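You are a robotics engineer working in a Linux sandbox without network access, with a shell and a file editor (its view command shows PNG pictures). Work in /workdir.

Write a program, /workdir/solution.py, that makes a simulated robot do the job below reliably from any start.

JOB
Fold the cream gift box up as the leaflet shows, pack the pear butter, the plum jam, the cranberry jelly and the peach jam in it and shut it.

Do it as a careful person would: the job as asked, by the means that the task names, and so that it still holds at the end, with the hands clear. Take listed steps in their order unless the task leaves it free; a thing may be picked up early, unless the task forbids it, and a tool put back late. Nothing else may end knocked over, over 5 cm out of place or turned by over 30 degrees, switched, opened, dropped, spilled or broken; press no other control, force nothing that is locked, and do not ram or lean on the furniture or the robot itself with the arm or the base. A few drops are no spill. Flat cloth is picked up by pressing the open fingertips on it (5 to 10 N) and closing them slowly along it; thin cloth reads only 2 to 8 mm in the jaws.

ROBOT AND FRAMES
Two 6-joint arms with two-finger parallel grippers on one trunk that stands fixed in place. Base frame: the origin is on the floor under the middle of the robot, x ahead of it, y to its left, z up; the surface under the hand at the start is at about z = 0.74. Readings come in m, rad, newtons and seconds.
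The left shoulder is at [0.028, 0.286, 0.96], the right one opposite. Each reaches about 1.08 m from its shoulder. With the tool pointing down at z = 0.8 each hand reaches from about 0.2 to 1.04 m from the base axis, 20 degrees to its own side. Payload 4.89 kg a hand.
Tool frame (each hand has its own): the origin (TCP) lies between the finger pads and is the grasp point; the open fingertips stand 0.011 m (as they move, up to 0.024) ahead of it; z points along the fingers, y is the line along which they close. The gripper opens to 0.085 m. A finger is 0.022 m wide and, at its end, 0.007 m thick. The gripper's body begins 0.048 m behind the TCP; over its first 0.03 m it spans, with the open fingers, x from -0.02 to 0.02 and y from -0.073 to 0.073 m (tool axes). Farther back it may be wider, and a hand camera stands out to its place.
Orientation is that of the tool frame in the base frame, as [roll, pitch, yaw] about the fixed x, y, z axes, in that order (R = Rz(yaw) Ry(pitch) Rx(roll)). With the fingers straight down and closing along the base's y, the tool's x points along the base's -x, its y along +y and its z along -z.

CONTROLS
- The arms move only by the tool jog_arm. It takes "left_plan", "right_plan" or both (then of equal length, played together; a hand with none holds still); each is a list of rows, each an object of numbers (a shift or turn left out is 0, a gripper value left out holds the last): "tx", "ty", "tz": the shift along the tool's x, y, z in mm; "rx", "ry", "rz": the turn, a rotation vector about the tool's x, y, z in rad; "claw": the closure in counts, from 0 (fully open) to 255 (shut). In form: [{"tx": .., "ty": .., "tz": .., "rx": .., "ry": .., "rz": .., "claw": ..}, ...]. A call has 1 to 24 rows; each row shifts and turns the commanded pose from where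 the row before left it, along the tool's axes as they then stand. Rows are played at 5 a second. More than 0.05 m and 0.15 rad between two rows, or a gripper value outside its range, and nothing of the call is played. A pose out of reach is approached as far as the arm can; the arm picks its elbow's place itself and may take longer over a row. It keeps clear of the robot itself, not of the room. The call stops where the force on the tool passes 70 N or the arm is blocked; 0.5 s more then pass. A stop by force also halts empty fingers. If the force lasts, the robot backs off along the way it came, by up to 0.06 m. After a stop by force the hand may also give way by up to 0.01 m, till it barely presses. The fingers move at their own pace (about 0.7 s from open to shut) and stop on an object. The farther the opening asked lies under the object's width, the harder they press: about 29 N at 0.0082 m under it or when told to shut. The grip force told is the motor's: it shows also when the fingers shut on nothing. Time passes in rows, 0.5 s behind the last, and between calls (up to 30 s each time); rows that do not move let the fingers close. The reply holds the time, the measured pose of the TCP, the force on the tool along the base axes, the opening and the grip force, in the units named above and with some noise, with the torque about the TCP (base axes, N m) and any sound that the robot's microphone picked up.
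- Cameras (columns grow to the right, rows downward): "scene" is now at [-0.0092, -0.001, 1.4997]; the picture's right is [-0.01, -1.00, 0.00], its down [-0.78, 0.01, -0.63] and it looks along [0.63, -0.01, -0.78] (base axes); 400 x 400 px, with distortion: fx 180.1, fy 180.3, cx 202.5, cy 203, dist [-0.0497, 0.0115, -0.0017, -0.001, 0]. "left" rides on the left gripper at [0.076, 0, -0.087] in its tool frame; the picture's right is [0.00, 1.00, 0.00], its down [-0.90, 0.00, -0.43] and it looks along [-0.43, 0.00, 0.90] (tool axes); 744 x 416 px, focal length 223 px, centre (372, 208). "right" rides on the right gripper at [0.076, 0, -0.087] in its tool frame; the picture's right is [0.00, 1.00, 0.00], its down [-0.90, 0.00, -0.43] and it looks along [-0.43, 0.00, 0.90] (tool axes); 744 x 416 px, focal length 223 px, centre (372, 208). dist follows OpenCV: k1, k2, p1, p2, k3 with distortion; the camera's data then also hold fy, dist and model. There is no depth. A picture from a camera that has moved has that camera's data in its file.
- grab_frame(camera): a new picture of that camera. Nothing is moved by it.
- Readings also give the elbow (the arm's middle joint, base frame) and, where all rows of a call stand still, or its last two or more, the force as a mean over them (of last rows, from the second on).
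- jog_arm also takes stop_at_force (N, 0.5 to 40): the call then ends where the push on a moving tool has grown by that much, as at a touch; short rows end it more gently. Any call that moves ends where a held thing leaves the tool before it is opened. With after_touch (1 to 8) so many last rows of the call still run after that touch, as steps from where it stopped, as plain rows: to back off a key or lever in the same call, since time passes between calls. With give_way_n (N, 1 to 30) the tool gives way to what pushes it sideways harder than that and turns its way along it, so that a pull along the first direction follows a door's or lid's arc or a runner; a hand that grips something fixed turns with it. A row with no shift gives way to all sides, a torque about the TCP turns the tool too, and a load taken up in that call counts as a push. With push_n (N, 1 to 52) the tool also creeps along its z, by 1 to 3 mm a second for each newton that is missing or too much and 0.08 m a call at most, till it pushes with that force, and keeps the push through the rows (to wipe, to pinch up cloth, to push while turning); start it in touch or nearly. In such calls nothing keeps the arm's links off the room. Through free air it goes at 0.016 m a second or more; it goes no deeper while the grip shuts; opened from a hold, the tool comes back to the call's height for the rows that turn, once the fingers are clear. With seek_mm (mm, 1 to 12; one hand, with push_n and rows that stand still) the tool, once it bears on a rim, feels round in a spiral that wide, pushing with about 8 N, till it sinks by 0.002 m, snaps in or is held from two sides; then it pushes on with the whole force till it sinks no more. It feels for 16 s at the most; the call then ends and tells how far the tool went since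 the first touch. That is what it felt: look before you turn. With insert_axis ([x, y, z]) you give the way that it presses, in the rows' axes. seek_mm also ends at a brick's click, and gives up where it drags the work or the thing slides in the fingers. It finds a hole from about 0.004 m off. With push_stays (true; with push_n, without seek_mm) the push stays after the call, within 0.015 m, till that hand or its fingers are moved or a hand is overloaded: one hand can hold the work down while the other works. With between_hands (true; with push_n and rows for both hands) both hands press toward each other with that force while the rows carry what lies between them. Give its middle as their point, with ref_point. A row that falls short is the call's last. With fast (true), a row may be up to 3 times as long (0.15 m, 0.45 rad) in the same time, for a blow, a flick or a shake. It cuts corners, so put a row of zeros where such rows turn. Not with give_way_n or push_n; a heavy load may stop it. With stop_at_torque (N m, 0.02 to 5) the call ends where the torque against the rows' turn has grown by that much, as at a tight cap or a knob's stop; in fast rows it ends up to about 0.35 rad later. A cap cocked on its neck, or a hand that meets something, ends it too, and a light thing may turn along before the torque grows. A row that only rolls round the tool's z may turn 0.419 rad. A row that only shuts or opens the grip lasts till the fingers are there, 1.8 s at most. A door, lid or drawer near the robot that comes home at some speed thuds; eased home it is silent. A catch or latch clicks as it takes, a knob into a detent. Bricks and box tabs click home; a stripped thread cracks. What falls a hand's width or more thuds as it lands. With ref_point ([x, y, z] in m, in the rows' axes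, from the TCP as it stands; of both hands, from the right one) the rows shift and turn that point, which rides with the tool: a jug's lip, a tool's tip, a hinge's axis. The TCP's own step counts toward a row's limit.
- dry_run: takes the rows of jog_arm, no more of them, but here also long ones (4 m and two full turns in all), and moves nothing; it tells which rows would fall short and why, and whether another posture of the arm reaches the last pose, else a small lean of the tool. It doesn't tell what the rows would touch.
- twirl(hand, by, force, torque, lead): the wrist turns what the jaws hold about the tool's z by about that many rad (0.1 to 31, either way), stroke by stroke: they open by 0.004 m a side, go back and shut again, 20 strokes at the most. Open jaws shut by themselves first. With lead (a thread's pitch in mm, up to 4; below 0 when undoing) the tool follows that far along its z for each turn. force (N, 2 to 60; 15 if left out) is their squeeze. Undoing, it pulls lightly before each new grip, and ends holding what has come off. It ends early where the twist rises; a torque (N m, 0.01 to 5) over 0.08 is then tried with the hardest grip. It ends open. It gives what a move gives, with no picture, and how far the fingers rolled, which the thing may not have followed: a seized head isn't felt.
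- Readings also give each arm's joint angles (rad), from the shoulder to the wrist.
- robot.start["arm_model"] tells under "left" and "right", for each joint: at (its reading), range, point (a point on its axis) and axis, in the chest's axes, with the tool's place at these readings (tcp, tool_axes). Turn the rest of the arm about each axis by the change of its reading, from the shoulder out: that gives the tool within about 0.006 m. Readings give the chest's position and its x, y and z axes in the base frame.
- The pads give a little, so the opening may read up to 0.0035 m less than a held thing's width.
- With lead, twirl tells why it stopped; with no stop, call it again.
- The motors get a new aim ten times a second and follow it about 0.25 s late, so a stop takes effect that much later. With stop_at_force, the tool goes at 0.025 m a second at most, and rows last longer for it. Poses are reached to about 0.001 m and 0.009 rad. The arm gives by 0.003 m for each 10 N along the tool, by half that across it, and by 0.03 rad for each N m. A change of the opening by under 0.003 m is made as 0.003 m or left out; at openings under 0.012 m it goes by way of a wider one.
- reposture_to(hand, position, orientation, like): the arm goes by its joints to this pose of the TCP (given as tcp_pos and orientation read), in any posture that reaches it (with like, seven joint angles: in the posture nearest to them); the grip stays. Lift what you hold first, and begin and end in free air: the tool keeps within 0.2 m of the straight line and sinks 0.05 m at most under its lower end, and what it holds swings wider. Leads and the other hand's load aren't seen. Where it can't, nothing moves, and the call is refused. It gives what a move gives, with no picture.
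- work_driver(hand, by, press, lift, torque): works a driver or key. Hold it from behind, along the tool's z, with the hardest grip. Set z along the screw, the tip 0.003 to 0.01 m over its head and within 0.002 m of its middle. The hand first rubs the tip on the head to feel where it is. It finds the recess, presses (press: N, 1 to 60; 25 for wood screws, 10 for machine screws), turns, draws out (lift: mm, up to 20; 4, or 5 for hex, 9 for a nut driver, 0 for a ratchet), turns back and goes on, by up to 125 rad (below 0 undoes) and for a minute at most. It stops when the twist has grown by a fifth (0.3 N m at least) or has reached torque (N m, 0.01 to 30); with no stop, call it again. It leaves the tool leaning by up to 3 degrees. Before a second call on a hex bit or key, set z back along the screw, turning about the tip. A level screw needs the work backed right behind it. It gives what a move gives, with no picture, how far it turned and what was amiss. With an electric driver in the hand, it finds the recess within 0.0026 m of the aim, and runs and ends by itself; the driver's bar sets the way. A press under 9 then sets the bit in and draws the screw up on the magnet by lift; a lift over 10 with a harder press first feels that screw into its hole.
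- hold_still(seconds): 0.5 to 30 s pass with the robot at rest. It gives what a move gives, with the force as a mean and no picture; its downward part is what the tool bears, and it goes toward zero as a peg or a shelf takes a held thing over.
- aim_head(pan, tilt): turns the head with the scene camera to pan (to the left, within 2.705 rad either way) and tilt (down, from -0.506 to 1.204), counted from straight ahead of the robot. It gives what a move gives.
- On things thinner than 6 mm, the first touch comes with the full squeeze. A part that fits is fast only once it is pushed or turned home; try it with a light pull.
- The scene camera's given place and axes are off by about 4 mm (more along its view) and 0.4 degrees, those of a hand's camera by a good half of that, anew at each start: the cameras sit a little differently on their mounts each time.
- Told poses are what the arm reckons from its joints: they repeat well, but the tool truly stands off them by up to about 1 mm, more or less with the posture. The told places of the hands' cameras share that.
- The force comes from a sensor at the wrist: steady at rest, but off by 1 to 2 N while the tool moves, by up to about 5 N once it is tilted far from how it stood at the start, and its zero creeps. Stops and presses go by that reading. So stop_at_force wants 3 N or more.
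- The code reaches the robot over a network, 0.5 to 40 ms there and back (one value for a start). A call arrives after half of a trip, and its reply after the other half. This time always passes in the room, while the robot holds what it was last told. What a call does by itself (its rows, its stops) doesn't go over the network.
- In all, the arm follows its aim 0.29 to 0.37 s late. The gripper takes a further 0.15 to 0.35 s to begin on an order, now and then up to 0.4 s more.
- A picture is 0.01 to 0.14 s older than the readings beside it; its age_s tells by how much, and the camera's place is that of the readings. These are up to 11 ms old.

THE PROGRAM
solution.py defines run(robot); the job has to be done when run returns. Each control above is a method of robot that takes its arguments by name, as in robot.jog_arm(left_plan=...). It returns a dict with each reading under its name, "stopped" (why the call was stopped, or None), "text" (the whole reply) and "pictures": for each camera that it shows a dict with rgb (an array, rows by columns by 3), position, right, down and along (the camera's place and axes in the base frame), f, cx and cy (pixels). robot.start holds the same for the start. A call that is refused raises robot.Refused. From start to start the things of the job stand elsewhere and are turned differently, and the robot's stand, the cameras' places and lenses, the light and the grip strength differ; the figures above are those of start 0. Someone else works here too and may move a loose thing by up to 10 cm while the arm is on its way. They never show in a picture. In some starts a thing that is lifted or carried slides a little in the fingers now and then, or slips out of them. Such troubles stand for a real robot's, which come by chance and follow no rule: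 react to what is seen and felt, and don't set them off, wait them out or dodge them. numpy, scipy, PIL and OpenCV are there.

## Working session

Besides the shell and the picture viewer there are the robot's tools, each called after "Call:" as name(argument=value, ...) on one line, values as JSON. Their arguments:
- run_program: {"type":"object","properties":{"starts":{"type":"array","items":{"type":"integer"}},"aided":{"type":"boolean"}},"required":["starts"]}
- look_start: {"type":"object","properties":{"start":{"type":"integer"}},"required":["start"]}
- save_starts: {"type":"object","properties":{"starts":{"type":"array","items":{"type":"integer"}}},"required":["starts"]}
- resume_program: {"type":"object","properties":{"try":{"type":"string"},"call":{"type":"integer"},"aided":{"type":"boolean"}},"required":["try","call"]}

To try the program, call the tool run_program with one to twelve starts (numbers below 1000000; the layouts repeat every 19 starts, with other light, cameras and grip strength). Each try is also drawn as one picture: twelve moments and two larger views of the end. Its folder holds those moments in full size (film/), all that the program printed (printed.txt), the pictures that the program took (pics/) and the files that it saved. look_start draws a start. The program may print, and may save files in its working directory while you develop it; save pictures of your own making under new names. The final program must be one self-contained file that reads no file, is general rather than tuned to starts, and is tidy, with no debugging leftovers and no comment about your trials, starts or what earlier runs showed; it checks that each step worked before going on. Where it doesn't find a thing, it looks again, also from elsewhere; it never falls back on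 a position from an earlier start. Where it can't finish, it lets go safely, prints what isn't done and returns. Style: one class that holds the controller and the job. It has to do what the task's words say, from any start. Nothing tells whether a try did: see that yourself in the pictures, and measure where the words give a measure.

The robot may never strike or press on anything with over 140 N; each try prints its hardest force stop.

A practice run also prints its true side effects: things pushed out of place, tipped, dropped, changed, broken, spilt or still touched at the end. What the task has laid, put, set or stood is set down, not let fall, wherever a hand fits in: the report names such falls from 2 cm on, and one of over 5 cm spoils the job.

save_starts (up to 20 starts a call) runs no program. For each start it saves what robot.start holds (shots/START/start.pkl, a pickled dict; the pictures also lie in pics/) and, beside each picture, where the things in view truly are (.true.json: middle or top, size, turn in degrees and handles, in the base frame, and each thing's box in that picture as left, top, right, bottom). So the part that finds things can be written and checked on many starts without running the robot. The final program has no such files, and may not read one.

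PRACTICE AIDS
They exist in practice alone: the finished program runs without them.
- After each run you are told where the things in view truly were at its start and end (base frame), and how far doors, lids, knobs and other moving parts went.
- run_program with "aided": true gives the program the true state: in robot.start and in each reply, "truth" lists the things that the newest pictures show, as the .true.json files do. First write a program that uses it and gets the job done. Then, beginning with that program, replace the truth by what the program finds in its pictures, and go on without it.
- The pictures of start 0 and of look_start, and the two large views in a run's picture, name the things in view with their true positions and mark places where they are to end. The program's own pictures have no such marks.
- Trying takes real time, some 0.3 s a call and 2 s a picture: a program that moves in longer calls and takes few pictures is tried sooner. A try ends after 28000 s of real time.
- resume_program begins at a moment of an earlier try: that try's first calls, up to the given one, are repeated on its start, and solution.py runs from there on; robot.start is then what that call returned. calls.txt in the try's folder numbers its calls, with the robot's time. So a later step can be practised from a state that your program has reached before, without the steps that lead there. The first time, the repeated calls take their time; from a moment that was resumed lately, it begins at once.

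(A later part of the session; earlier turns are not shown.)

```bash
cd /workdir; ls -la . src exp tests; wc -l src/*.py exp/*.py lib.py
```

```text
.:
total 92
drwxr-xr-x 10 agent agent  4096 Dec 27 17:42 .
drwxr-xr-x 22 root  root   4096 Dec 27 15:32 ..
-rw-r--r--  1 agent agent   927 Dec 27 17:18 arm.py
drwxr-xr-x  2 agent agent  4096 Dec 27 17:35 exp
-rw-r--r--  1 agent agent  1579 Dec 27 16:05 geo.py
-rw-r--r--  1 agent agent  5149 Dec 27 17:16 lib.py
-rwxr-xr-x  1 agent agent    60 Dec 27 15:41 mk.sh
-rw-r--r--  1 agent agent  3709 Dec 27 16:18 model.py
drwxr-xr-x  2 agent agent  4096 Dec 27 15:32 pics
drwxr-xr-x 38 agent agent  4096 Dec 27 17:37 runs
-rw-r--r--  1 agent agent   671 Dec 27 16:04 sheet.py
drwxr-xr-x 41 agent agent  4096 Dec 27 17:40 shots
-rw-r--r--  1 agent agent 14572 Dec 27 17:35 solution.py
drwxr-xr-x  2 agent agent  4096 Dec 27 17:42 src
drwxr-xr-x  3 agent agent  4096 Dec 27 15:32 start0
drwxr-xr-x  2 agent agent  4096 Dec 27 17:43 tests
drwxr-xr-x  2 agent agent  4096 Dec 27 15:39 view

exp:
total 84
drwxr-xr-x  2 agent agent 4096 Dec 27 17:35 .
drwxr-xr-x 10 agent agent 4096 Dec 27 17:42 ..
-rw-r--r--  1 agent agent 1001 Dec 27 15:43 e1.py
-rw-r--r--  1 agent agent   64 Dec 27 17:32 e10.py
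-rw-r--r--  1 agent agent 1322 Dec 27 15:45 e2.py
-rw-r--r--  1 agent agent 1230 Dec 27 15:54 e3.py
-rw-r--r--  1 agent agent 1256 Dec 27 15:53 e3b.py
-rw-r--r--  1 agent agent 1608 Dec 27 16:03 e4.py
-rw-r--r--  1 agent agent  227 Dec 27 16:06 e5.py
-rw-r--r--  1 agent agent  148 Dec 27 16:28 e6.py
-rw-r--r--  1 agent agent  690 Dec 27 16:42 e7.py
-rw-r--r--  1 agent agent  421 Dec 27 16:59 e8.py
-rw-r--r--  1 agent agent  367 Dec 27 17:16 e9.py
-rw-r--r--  1 agent agent 9123 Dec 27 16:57 ops.py
-rw-r--r--  1 agent agent 5426 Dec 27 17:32 ops2.py
-rw-r--r--  1 agent agent 5426 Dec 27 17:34 ops2_ok.py
-rw-r--r--  1 agent agent  300 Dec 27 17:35 s1.py

src:
total 36
drwxr-xr-x  2 agent agent  4096 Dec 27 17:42 .
drwxr-xr-x 10 agent agent  4096 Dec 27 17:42 ..
-rw-r--r--  1 agent agent  5568 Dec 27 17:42 a_head.py
-rw-r--r--  1 agent agent   469 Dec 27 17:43 b_stub.py
-rw-r--r--  1 agent agent 12483 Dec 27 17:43 c_vision.py

tests:
total 20
drwxr-xr-x  2 agent agent 4096 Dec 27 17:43 .
drwxr-xr-x 10 agent agent 4096 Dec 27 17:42 ..
-rw-r--r--  1 agent agent 1247 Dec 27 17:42 common.py
-rw-r--r--  1 agent agent  671 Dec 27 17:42 t_blank.py
-rw-r--r--  1 agent agent 1337 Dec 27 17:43 t_jar.py
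  140 src/a_head.py
    8 src/b_stub.py
  225 src/c_vision.py
   21 exp/e1.py
    2 exp/e10.py
   28 exp/e2.py
   23 exp/e3.py
   24 exp/e3b.py
   27 exp/e4.py
    4 exp/e5.py
    4 exp/e6.py
   13 exp/e7.py
    8 exp/e8.py
    7 exp/e9.py
  162 exp/ops.py
   79 exp/ops2.py
   79 exp/ops2_ok.py
    8 exp/s1.py
   95 lib.py
  957 total
```

```bash
cd /workdir; cat src/a_head.py; cat src/b_stub.py; cat lib.py
```

```text
"""Folds a flat mailer blank into a box, packs four jars in it and shuts it.

Lengths are in mm and angles in degrees. Most poses are given in the box's frame: u to the right,
v toward the lid, w up, from the middle of its floor. A side is +1 (right) or -1 (left).
"""
import re

import cv2
import numpy as np
from scipy.optimize import least_squares
from scipy.spatial.transform import Rotation

RIGHT, LEFT = 1, -1
SIDES = (LEFT, RIGHT)
HAND = {RIGHT: "right", LEFT: "left"}
TABLE_Z = 740.0
JAR_RADIUS, JAR_HEIGHT = 19.0, 36.0
# Hue of each jar's lid, and the jar's side and v in the box.
JARS = {
    "pear butter": (22, LEFT, 26),
    "plum jam": (275, LEFT, -19),
    "cranberry jelly": (358, RIGHT, 26),
    "peach jam": (30, RIGHT, -19),
}
CARD_COLOUR = np.array([215.0, 210.0, 185.0])


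def unit(vector):
    vector = np.asarray(vector, float)
    return vector / np.linalg.norm(vector, axis=-1, keepdims=True)


def about(axis, angle):
    return Rotation.from_euler(axis, angle, degrees=True)


def heading(angle):
    return np.array([np.cos(np.radians(angle)), np.sin(np.radians(angle))])


def blank_panels():
    """Each panel's parent, a point on its crease, the way out from that crease and its corners."""
    def mirrored(corners):
        return [(-u, v) for u, v in corners][::-1]

    def symmetric(corners):
        return corners + mirrored(corners)

    def strip(near, far, half):
        return [(near, -half), (far, -half), (far, half), (near, half)]

    ear = [(93, 57), (144.5, 57.5), (144.5, 100), (120, 114.5), (93, 117.5)]
    wing = [(88.5, 120), (104, 124), (119, 134), (133, 150), (142, 169), (142, 206), (88.5, 226)]
    panels = {
        "floor": (None, None, None, symmetric([(95.5, -56), (95.5, 56)])),
        "front": ("floor", (0, -56), (0, -1), symmetric([(93, -118), (93, -56)])),
        "back": ("floor", (0, 56), (0, 1), symmetric([(93, 56), (93, 118)])),
        "lid": ("back", (0, 118), (0, 1), symmetric([(88.5, 118), (88.5, 228)])),
        "tuck": ("lid", (0, 228), (0, 1), symmetric([(84.5, 228), (84.5, 270), (80, 281), (70, 285.5)])),
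    }
    for side, hand in HAND.items():
        for name, parent, u, corners in (
            ("front ear", "front", 93, [(a, -b) for a, b in ear][::-1]),
            ("back ear", "back", 93, ear),
            ("outer wall", "floor", 95.5, strip(95.5, 158, 55.5)),
            ("wall top", f"{hand} outer wall", 158, strip(158, 163, 54)),
            ("inner wall", f"{hand} wall top", 163, strip(163, 224, 53)),
            ("wing", "lid", 88.5, wing),
        ):
            corners = corners if side == RIGHT else mirrored(corners)
            panels[f"{hand} {name}"] = (parent, (u * side, 0), (side, 0), corners)
    return panels


PANELS = blank_panels()
CORNERS = [np.array(panel[3], float) for panel in PANELS.values()]


def rim_samples(spacing=5.0):
    """Points round the panels of the flat blank, with the rim's direction and the panel's number."""
    points, directions, owners = [], [], []
    for index, corners in enumerate(CORNERS):
        for start, end in zip(corners, np.roll(corners, -1, axis=0)):
            count = int(np.linalg.norm(end - start) / spacing)
            for share in (np.arange(count) + 0.5) / max(count, 1):
                points.append([*(start + share * (end - start)), 0, 1])
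                directions.append([*unit(end - start), 0, 0])
                owners.append(index)
    return np.array(points), np.array(directions), np.array(owners)


RIM, RIM_DIRECTION, RIM_PANEL = rim_samples()


def panel_frames(state):
    """Where each panel lies in the base frame, for the card's x, y, yaw and crease angles."""
    frames = {}
    for name, (parent, point, out, _) in PANELS.items():
        frame = np.eye(4)
        if parent is None:
            frame[:3, :3] = about("z", state["yaw"]).as_matrix()
            frame[:3, 3] = state["x"], state["y"], TABLE_Z + 1
        else:
            frame[:3, :3] = cv2.Rodrigues(np.array([out[1], -out[0], 0]) * np.radians(state[name]))[0]
            frame[:3, 3] = (*point, 0) - frame[:3, :2] @ point
            frame = frames[parent] @ frame
        frames[name] = frame
    return np.array(list(frames.values()))


def placed(frames, vectors, owners):
    return np.einsum("nij,nj->ni", frames[owners, :3], vectors)


def card_distance(frames, eye, rays):
    """How far each unit ray from the eye goes before it meets the card."""
    distance = np.full(len(rays), np.inf)
    for frame, corners in zip(frames, CORNERS):
        origin, local = (eye - frame[:3, 3]) @ frame[:3, :3], rays @ frame[:3, :3]
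        reach = -origin[2] / (local[:, 2] + 1e-12)
        offset = (origin[:2] + reach[:, None] * local[:, :2])[:, None] - corners
        edges = np.roll(corners, -1, axis=0) - corners
        inside = (edges[:, 0] * offset[..., 1] >= edges[:, 1] * offset[..., 0]).all(axis=1)
        distance = np.where(inside & (reach > 0), np.minimum(distance, reach), distance)
    return distance


def sample(image, pixels):
    """The image's values at an array of pixel positions; NaN outside it."""
    flat = pixels.reshape(-1, pixels.shape[-2], 2).astype(np.float32)
    values = cv2.remap(image, flat[..., 0], flat[..., 1], cv2.INTER_LINEAR, borderValue=(np.nan,) * 4)
    return values.reshape(pixels.shape[:-1] + image.shape[2:])


def plane(xs, ys, height):
    """A grid of base-frame points at a height over the table: rows go with x, columns with y."""
    x, y = np.meshgrid(xs, ys, indexing="ij")
    return np.dstack([x, y, np.full(x.shape, TABLE_Z + height)])


FINGERS_IN_VIEW = np.array([(-1.6, 1.0), (-1.02, 0.42), (-0.72, 0.42), (-0.5, 0.11), (0, 0.04),
                            (0.5, 0.11), (0.72, 0.42), (1.02, 0.42), (1.6, 1.0)])
MOUNT_SPREAD = np.array([2.5, 2.5, 2.5, 0.25, 0.25, 0.25])
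class GiftBoxJob:
    def __init__(self, robot):
        self.mount = {side: np.zeros(6) for side in SIDES}
        self.gain = {side: np.ones(3) for side in SIDES}
        self.card = dict.fromkeys(["x", "y", "yaw", *PANELS], 0.0)
import numpy as np, cv2
from scipy.spatial.transform import Rotation as Rot
np.set_printoptions(precision=1,suppress=True,linewidth=200)
H=('left','right')
def unit(v):
    v=np.asarray(v,float); return v/np.linalg.norm(v)
def axes(z,y=None,x=None):
    z=unit(z)
    if y is not None:
        y=np.asarray(y,float); y=unit(y-z*(y@z)); x=np.cross(y,z)
    else:
        x=np.asarray(x,float); x=unit(x-z*(x@z)); y=np.cross(z,x)
    return Rot.from_matrix(np.stack([x,y,z],1))
def f3(v,k=1): return ','.join(f'{x:.{k}f}' for x in v)
def rot(ax,deg): return Rot.from_rotvec(unit(ax)*np.radians(deg))
class Halt(Exception): pass
def run(robot):
    c=Ctl(robot)
    try: main(c)
    except Halt as e: print('HALT',e)
class Ctl:
    def __init__(s,robot):
        s.robot=robot; s.r=robot.start; s.cmd={}; s.T={}; s.n=0
        s.claw={h:0 if s.r[h+'_finger_gap']>0.08 else 255 if s.r[h+'_finger_gap']<0.003 else None for h in H}
        for h in H: s.sync(h)
        s.take(s.r); s.n=0
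        s.o=np.zeros(3); s.B=Rot.identity()
    def take(s,r):
        s.n+=1
        if 'left_tcp_pos' in r: s.r=r
        for l in r.get('text','').split('\n'):
            if not l.startswith(('t:','left_','right_','chest','head','left joints','right joints','stopped','taken')) and l.strip(): print('   NOTE',s.n,l[:300])
        for t in r.get('truth',[]) if not isinstance(r.get('truth'),dict) else r['truth']['things']: s.T[t['name'].replace('cream gift box ','')]=t
        return r
    def meas(s,h): return np.array(s.r[h+'_tcp_pos']),Rot.from_euler('xyz',s.r[h+'_orientation'])
    def sync(s,h): s.cmd[h]=s.meas(h)
    def frame(s,x,y,yaw): s.o=np.array([x,y,0.74]); s.B=Rot.from_euler('z',yaw,degrees=True)
    def frame_truth(s):
        t=s.T['cream gift box']; yaw=t['yaw']
        s.frame(t['centre'][0],t['centre'][1],yaw); print('frame',t)
    def W(s,p): return s.o+s.B.apply(np.asarray(p,float)/1000)
    def L(s,P): return s.B.inv().apply(np.asarray(P)-s.o)*1000
    def pose(s,p,R,ref=(0,0,24)):
        Rw=s.B*R
        return s.W(p)-Rw.apply(np.array(ref)/1000),Rw
    def tip(s,h,ref=(0,0,24)):
        p,R=s.meas(h); return s.L(p+R.apply(np.array(ref)/1000))
    def run(s,left=None,right=None,step=0.04,turn=0.13,hold=0,ok=False,**kw):
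        """lists of (p,R[,claw]) in the base frame, equal length"""
        paths={h:w for h,w in (('left',left),('right',right)) if w}
        cur={h:s.cmd[h] for h in paths}; rows={h:[] for h in paths}; poses={h:[] for h in paths}
        for i in range(max(len(w) for w in paths.values())):
            tg={h:w[min(i,len(w)-1)] for h,w in paths.items()}
            n=int(max(max(np.linalg.norm(tg[h][0]-cur[h][0])/step,(cur[h][1].inv()*tg[h][1]).magnitude()/turn) for h in paths)-1e-9)+1
            for h in paths:
                p0,R0=cur[h]; p,R=tg[h][:2]; rv=(R0.inv()*R).as_rotvec()
                for k in range(n):
                    d=(R0*Rot.from_rotvec(rv*k/n)).inv().apply((p-p0)/n)*1000
                    row=dict(tx=d[0],ty=d[1],tz=d[2],rx=rv[0]/n,ry=rv[1]/n,rz=rv[2]/n)
                    if len(tg[h])>2 and tg[h][2] is not None: row['claw']=tg[h][2]; s.claw[h]=tg[h][2]
                    rows[h].append({a:float(b) for a,b in row.items()}); poses[h].append((p0+(p-p0)*(k+1)/n,R0*Rot.from_rotvec(rv*(k+1)/n)))
                cur[h]=(p,R)
        for h in paths:
            rows[h]+=[{'tx':0}]*hold; poses[h]+=[cur[h]]*hold
        N=len(rows[h])
        for k in range(0,N,24):
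            r=s.take(s.robot.jog_arm(**{h+'_plan':rows[h][k:k+24] for h in paths},**kw))
            for h in paths: s.cmd[h]=poses[h][min(k+24,N)-1]
            if 'out of reach' in r['text'] and not ok:
                s.log('SHORT'); raise Halt('short')
            if r['stopped']:
                print('  STOP',r['stopped'][:160])
                for h in paths: s.sync(h)
                if 'left the tool' in r['stopped']:
                    import re
                    j=k+int(re.search(r'row (\d+)',r['stopped']).group(1))-1
                    return s.run(**{h:[q+(rows[h][j+i].get('claw'),) for i,q in enumerate(poses[h][j:])] for h in paths},step=step*1.01,turn=turn*1.01,ok=ok,**kw)
                if not ok and 'as was asked' not in r['stopped']:
                    s.log('STOPPED'); raise Halt(r['stopped'])
                return r['stopped']
        if 'push_n' in kw:
            for h in paths: s.sync(h)
    def grab(s,c): return s.take(s.robot.grab_frame(camera=c))['pictures'][c]
    last={}
    def ang(s):
        A={''.join(w[0] for w in n.split()):round(t['now']) for n,t in sorted(s.T.items()) if 'now' in t}
        o=' '.join(f'{k}={v}' for k,v in A.items() if v!=s.last.get(k,0)); s.last=A; return o
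    def log(s,tag,hs=H):
        o=f'[{s.n}] {tag}'
        for h in hs:
            p,R=s.meas(h)
            o+=f" | {h[0]} {f3(s.tip(h))} F {f3(s.B.inv().apply(s.r[h+'_force']))}"+(f" g{s.r[h+'_finger_gap']*1000:.1f}" if s.r[h+'_finger_gap']>0.0003 else '')
        b=s.T.get('cream gift box')
        print(o,'|',s.ang(),'| box',f3(s.L(b['centre']),0) if b else '',b['yaw'] if b else '',(b.get('tilt') or '') if b else '')
DOWN=axes((0,0,-1),x=(0,-1,0))
```

```bash
cd /workdir; cat src/c_vision.py
```

```text
    # ------------------------------------------------------------------ cameras

    def photograph(self, side):
        return self.prepare(side, self.robot.grab_frame(camera=HAND[side])["pictures"][HAND[side]])

    def prepare(self, side, picture):
        """Adds a colour-balanced image to a picture; NaN marks where the hand's own fingers are."""
        image = picture["rgb"] * self.gain[side].astype(np.float32)
        fingers = (picture["cx"], picture["cy"]) + picture["f"] * FINGERS_IN_VIEW
        cv2.fillPoly(image, [fingers.astype(np.int32)], (np.nan,) * 3)
        return dict(picture, side=side, image=image)

    def camera(self, picture, mount=None):
        """The camera's place and axes, put right by what is known of its mount."""
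        mount = self.mount[picture["side"]] if mount is None else mount
        axes = np.array([picture["right"], picture["down"], picture["along"]], float).T
        eye = 1000 * np.array(picture["position"]) + axes @ mount[:3]
        return eye, axes @ cv2.Rodrigues(np.radians(mount[3:]))[0]

    def project(self, picture, points, mount=None):
        eye, axes = self.camera(picture, mount)
        local = (points - eye) @ axes
        depth = np.maximum(local[..., 2], 1.0)
        x, y = local[..., 0] / depth, local[..., 1] / depth
        if "dist" in picture:
            k1, k2, p1, p2, k3 = picture["dist"]
            r2 = x * x + y * y
            scale = 1 + r2 * (k1 + r2 * (k2 + r2 * k3))
            x, y = (x * scale + 2 * p1 * x * y + p2 * (r2 + 2 * x * x),
                    y * scale + 2 * p2 * x * y + p1 * (r2 + 2 * y * y))
        return np.stack([picture["cx"] - 0.5 + picture["f"] * x,
                         picture["cy"] - 0.5 + picture.get("fy", picture["f"]) * y], axis=-1)

    def seen(self, picture, points):
        """The colours in which a picture shows these points."""
        return sample(picture["image"], self.project(picture, points))

    # ------------------------------------------------------------------ seeing the card

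    def match_blank(self, pictures):
        """Finds the flat blank anywhere on the table by its outline; returns how well it fits."""
        step, half = 6.0, 52
        xs, ys = np.arange(100, 1400, step), np.arange(-800, 800, step)
        layers = []
        for picture in pictures:
            blue = self.seen(picture, plane(xs, ys, 1))[..., 2]
            dark, light = np.nanpercentile(blue, [30, 97])
            layers.append(np.clip((blue - dark) / (light - dark) * 4 - 2, -1, 1))
        light = (np.nansum(layers, axis=0) / np.maximum(np.isfinite(layers).sum(axis=0), 1)).astype(np.float32)
        best = -np.inf
        for yaw in range(-180, 180, 3):
            shape = np.zeros((2 * half + 1,) * 2, np.uint8)
            for corners in CORNERS:
                turned = corners @ about("z", yaw).as_matrix()[:2, :2].T / step + half
                cv2.fillPoly(shape, [np.round(turned[:, ::-1]).astype(np.int32)], 1)
            outside = cv2.dilate(shape, np.ones((7, 7))) - shape
            template = (shape / shape.sum() - outside / outside.sum()).astype(np.float32)
            _, score, _, (column, row) = cv2.minMaxLoc(cv2.matchTemplate(light, template, cv2.TM_CCORR))
            if score > best:
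                best = score
                self.card.update(x=xs[row + half], y=ys[column + half], yaw=float(yaw))
        return best / 2

    def outline(self, picture, state):
        """The rim points at which the card stands out in a picture: numbers, pixels and normals."""
        frames, (eye, _) = panel_frames(state), self.camera(picture)
        points, directions = placed(frames, RIM, RIM_PANEL), placed(frames, RIM_DIRECTION, RIM_PANEL)
        distance = np.linalg.norm(points - eye, axis=1)
        across = 2.5 * unit(np.cross(points - eye, directions))
        behind = [card_distance(frames, eye, unit(points + k * across - eye)) - distance for k in (-1, 1)]
        chosen = np.flatnonzero((np.minimum(*behind) > -9) & (np.maximum(*behind) > 9))
        pixels = self.project(picture, points[chosen])
        along = unit(self.project(picture, points[chosen] + directions[chosen]) - pixels + 1e-9)
        return chosen, pixels, along[:, ::-1] * (1, -1)

    @staticmethod
    def steepness(picture, pixels, normals, reach):
        """How fast the colour changes along each normal, out to so many pixels either way."""
        offsets = np.arange(-reach - 1, reach + 1.1, 0.5)
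        line = pixels[:, None] + offsets[:, None] * normals[:, None]
        along = (normals[:, ::-1] * (1, -1))[:, None]
        colour = sum(sample(picture["image"], line + k * along) for k in (-1.5, 0, 1.5)) / 3
        shade = np.sqrt(colour + 10)
        change = shade[:, 4:] - shade[:, :-4]
        return offsets[2:-2], np.hypot(change.mean(axis=2), 2 * (change[..., 0] - change[..., 1]))

    def support(self, pictures, state, panels=None):
        """The share of the outline, or of these panels' part of it, that the pictures bear out."""
        marks = []
        for picture in pictures:
            chosen, pixels, normals = self.outline(picture, state)
            if panels is not None:
                own = np.isin(RIM_PANEL[chosen], [list(PANELS).index(name) for name in panels])
                pixels, normals = pixels[own], normals[own]
            if len(pixels):
                offsets, steep = self.steepness(picture, pixels, normals, 5)
                steep = steep[np.isfinite(steep).all(axis=1)]
                near = (steep * np.exp(-(offsets / 3) ** 2)).max(axis=1)
                marks.extend(np.minimum(near / (steep.max(axis=1) + 0.3), 0.8) / 0.8)
        return np.sum(marks) / (len(marks) + 3)

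    def edge_points(self, picture, reach):
        """Pairs points of the card's outline with the nearest clear edge in a picture."""
        chosen, pixels, normals = self.outline(picture, self.card)
        if not len(chosen):
            return chosen, pixels, normals
        offsets, steep = self.steepness(picture, pixels, normals, reach)
        steep = cv2.GaussianBlur(steep, (5, 1), 1.0)
        rows = np.arange(len(chosen))
        peak = np.nan_to_num(steep * np.exp(-0.5 * (offsets / reach) ** 2))[:, 1:-1].argmax(axis=1) + 1
        before, top, after = (steep[rows, peak + k] for k in (-1, 0, 1))
        shift = offsets[peak] + np.clip(0.25 * (after - before) / (2 * top - before - after + 1e-6), -0.5, 0.5)
        clear = np.isfinite(steep).all(axis=1) & (top > 0.5)
        return chosen[clear], (pixels + shift[:, None] * normals)[clear], normals[clear]

    def fit_card(self, pictures, creases=(), reaches=(9, 5, 3), calibrate=False):
        """Fits the card's place and these crease angles to pictures; if asked, the mounts too."""
        names = ["x", "y", "yaw", *creases]
        for reach in reaches:
            matches = [(picture, *self.edge_points(picture, reach)) for picture in pictures]
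            start = np.array([self.card[name] for name in names])

            def unpack(values):
                state = dict(self.card, **dict(zip(names, start + values[:len(names)])))
                mounts = dict(zip(SIDES, values[len(names):].reshape(2, 6))) if calibrate else self.mount
                return state, mounts

            def misfit(values):
                state, mounts = unpack(values)
                frames = panel_frames(state)
                errors = [0.1 * values[:len(names)]]
                for picture, chosen, pixels, normals in matches:
                    points = placed(frames, RIM[chosen], RIM_PANEL[chosen])
                    offset = self.project(picture, points, mounts[picture["side"]]) - pixels
                    errors.append((offset * normals).sum(axis=1))
                if calibrate:
                    errors += [np.tile(mounts[side] / MOUNT_SPREAD / 2, 8) for side in SIDES]
                return np.concatenate(errors)

            guess = np.concatenate([np.zeros(len(names))] + [self.mount[side] for side in SIDES if calibrate])
            result = least_squares(misfit, guess, loss="cauchy", f_scale=reach / 4, max_nfev=12)
            self.card, self.mount = unpack(result.x)
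        return self.support(pictures, self.card)

    def scan_crease(self, pictures, crease, low, high):
        """Sets a crease to the angle, within this range, that the pictures bear out best."""
        moved = [crease]
        for name, panel in PANELS.items():
            if panel[0] in moved:
                moved.append(name)
        angles = np.arange(low, high + 1, 2.0)
        scores = [self.support(pictures, dict(self.card, **{crease: angle}), moved) for angle in angles]
        self.card[crease] = angles[np.argmax(scores)]
        return max(scores)

    def balance(self, picture):
        """Sets a camera's gains so that the flat blank shows in its known colour."""
        inner = RIM * (0.6, 0.3, 1, 1)
        colours = self.seen(picture, placed(panel_frames(self.card), inner, 0 * RIM_PANEL)[None])[0]
        if np.isfinite(colours).any():
            self.gain[picture["side"]] *= CARD_COLOUR / np.nanmedian(colours, axis=0)
        return self.prepare(picture["side"], picture)

    # ------------------------------------------------------------------ seeing the table and the jars

    def woodiness(self, picture, points):
        colour = self.seen(picture, points) + 5
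        return np.log(colour[..., 0] / colour[..., 1])

    def find_edge(self, pictures):
        """The table's near edge: its x straight ahead and its slant; None if it isn't seen."""
        xs, ys = np.arange(400, 750, 1.0), np.arange(-450, 451, 10.0)
        rises = []
        for picture in pictures:
            wood = cv2.GaussianBlur(self.woodiness(picture, plane(xs, ys, 0)), (1, 5), 1.5)
            rises.append(np.clip(np.nan_to_num(np.roll(wood, -2, axis=0) - np.roll(wood, 2, axis=0)), -0.3, 0.3))
        rise, best = np.mean(rises, axis=0), (0.02, None)
        for slant in np.arange(-12, 12.1, 0.25):
            rows = np.arange(10, len(xs) - 10)[:, None] - np.round(ys * np.tan(np.radians(slant))).astype(int)
            scores = rise[np.clip(rows, 5, len(xs) - 6), np.arange(len(ys))].mean(axis=1)
            if scores.max() > best[0]:
                best = scores.max(), (xs[10 + scores.argmax()], slant)
        return best[1]

    def jar_evidence(self, picture, xs, ys):
        """For a grid of places: how much a jar seems to stand there, and its lid's colour."""
        step = xs[1] - xs[0]
        tops = plane(xs, ys, JAR_HEIGHT)
        eye, _ = self.camera(picture)
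        smooth = dict(picture, image=cv2.GaussianBlur(picture["image"], (3, 3), 0.7))
        colour = self.seen(smooth, tops)
        shade = np.log(colour + 12)

        def ring(image, radius, angle):
            du, dv = radius / step * heading(angle)
            shift = np.float32([[1, 0, -dv], [0, 1, -du]])
            return cv2.warpAffine(image, shift, image.shape[1::-1], borderValue=(np.nan,) * 3)

        angles = range(0, 360, 24)
        inside = np.array([ring(shade, JAR_RADIUS - 4, angle) for angle in angles])
        outside = np.array([ring(shade, JAR_RADIUS + 3.5, angle) for angle in angles])
        lid = (inside.mean(axis=0) + shade) / 2
        uneven = np.abs(inside - lid).mean(axis=(0, 3))
        rim = np.minimum(np.abs(inside - outside).mean(axis=3), 0.3).mean(axis=0)
        toward = np.degrees(np.arctan2(eye[1] - tops[..., 1], eye[0] - tops[..., 0]))
        darker = []
        for turn in (-55, -28, 0, 28, 55):
            out = np.dstack([*heading(toward + turn), 0 * toward])
            flank = np.log(self.seen(smooth, tops + (JAR_RADIUS + 2) * out - (0, 0, 4)) + 12)
            darker.append(np.clip((lid - flank).mean(axis=2), -0.1, 0.4))
        score = rim + 0.7 * np.mean(darker, axis=0) - 1.2 * uneven
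        return score, np.exp(lid) - 12

    @staticmethod
    def jar_kind(colour):
        """The number in JARS of the jar whose lid has this colour, or -1."""
        red, green, blue = np.moveaxis(np.maximum(np.nan_to_num(colour), 1), -1, 0)
        warmth = (green - blue) / np.maximum(red - blue, 1)
        kinds = np.full(red.shape, -1)
        kinds[(red > 1.1 * green) & (green > 0.97 * blue) & (red < 200)] = 0
        kinds[(red > 1.15 * green) & (warmth > 0.38) & (red > 165) & (green > 1.12 * blue)] = 3
        kinds[(red > 1.3 * green) & (warmth < 0.17)] = 2
        kinds[(blue > 1.15 * green) & (blue > 0.9 * red)] = 1
        return kinds
```

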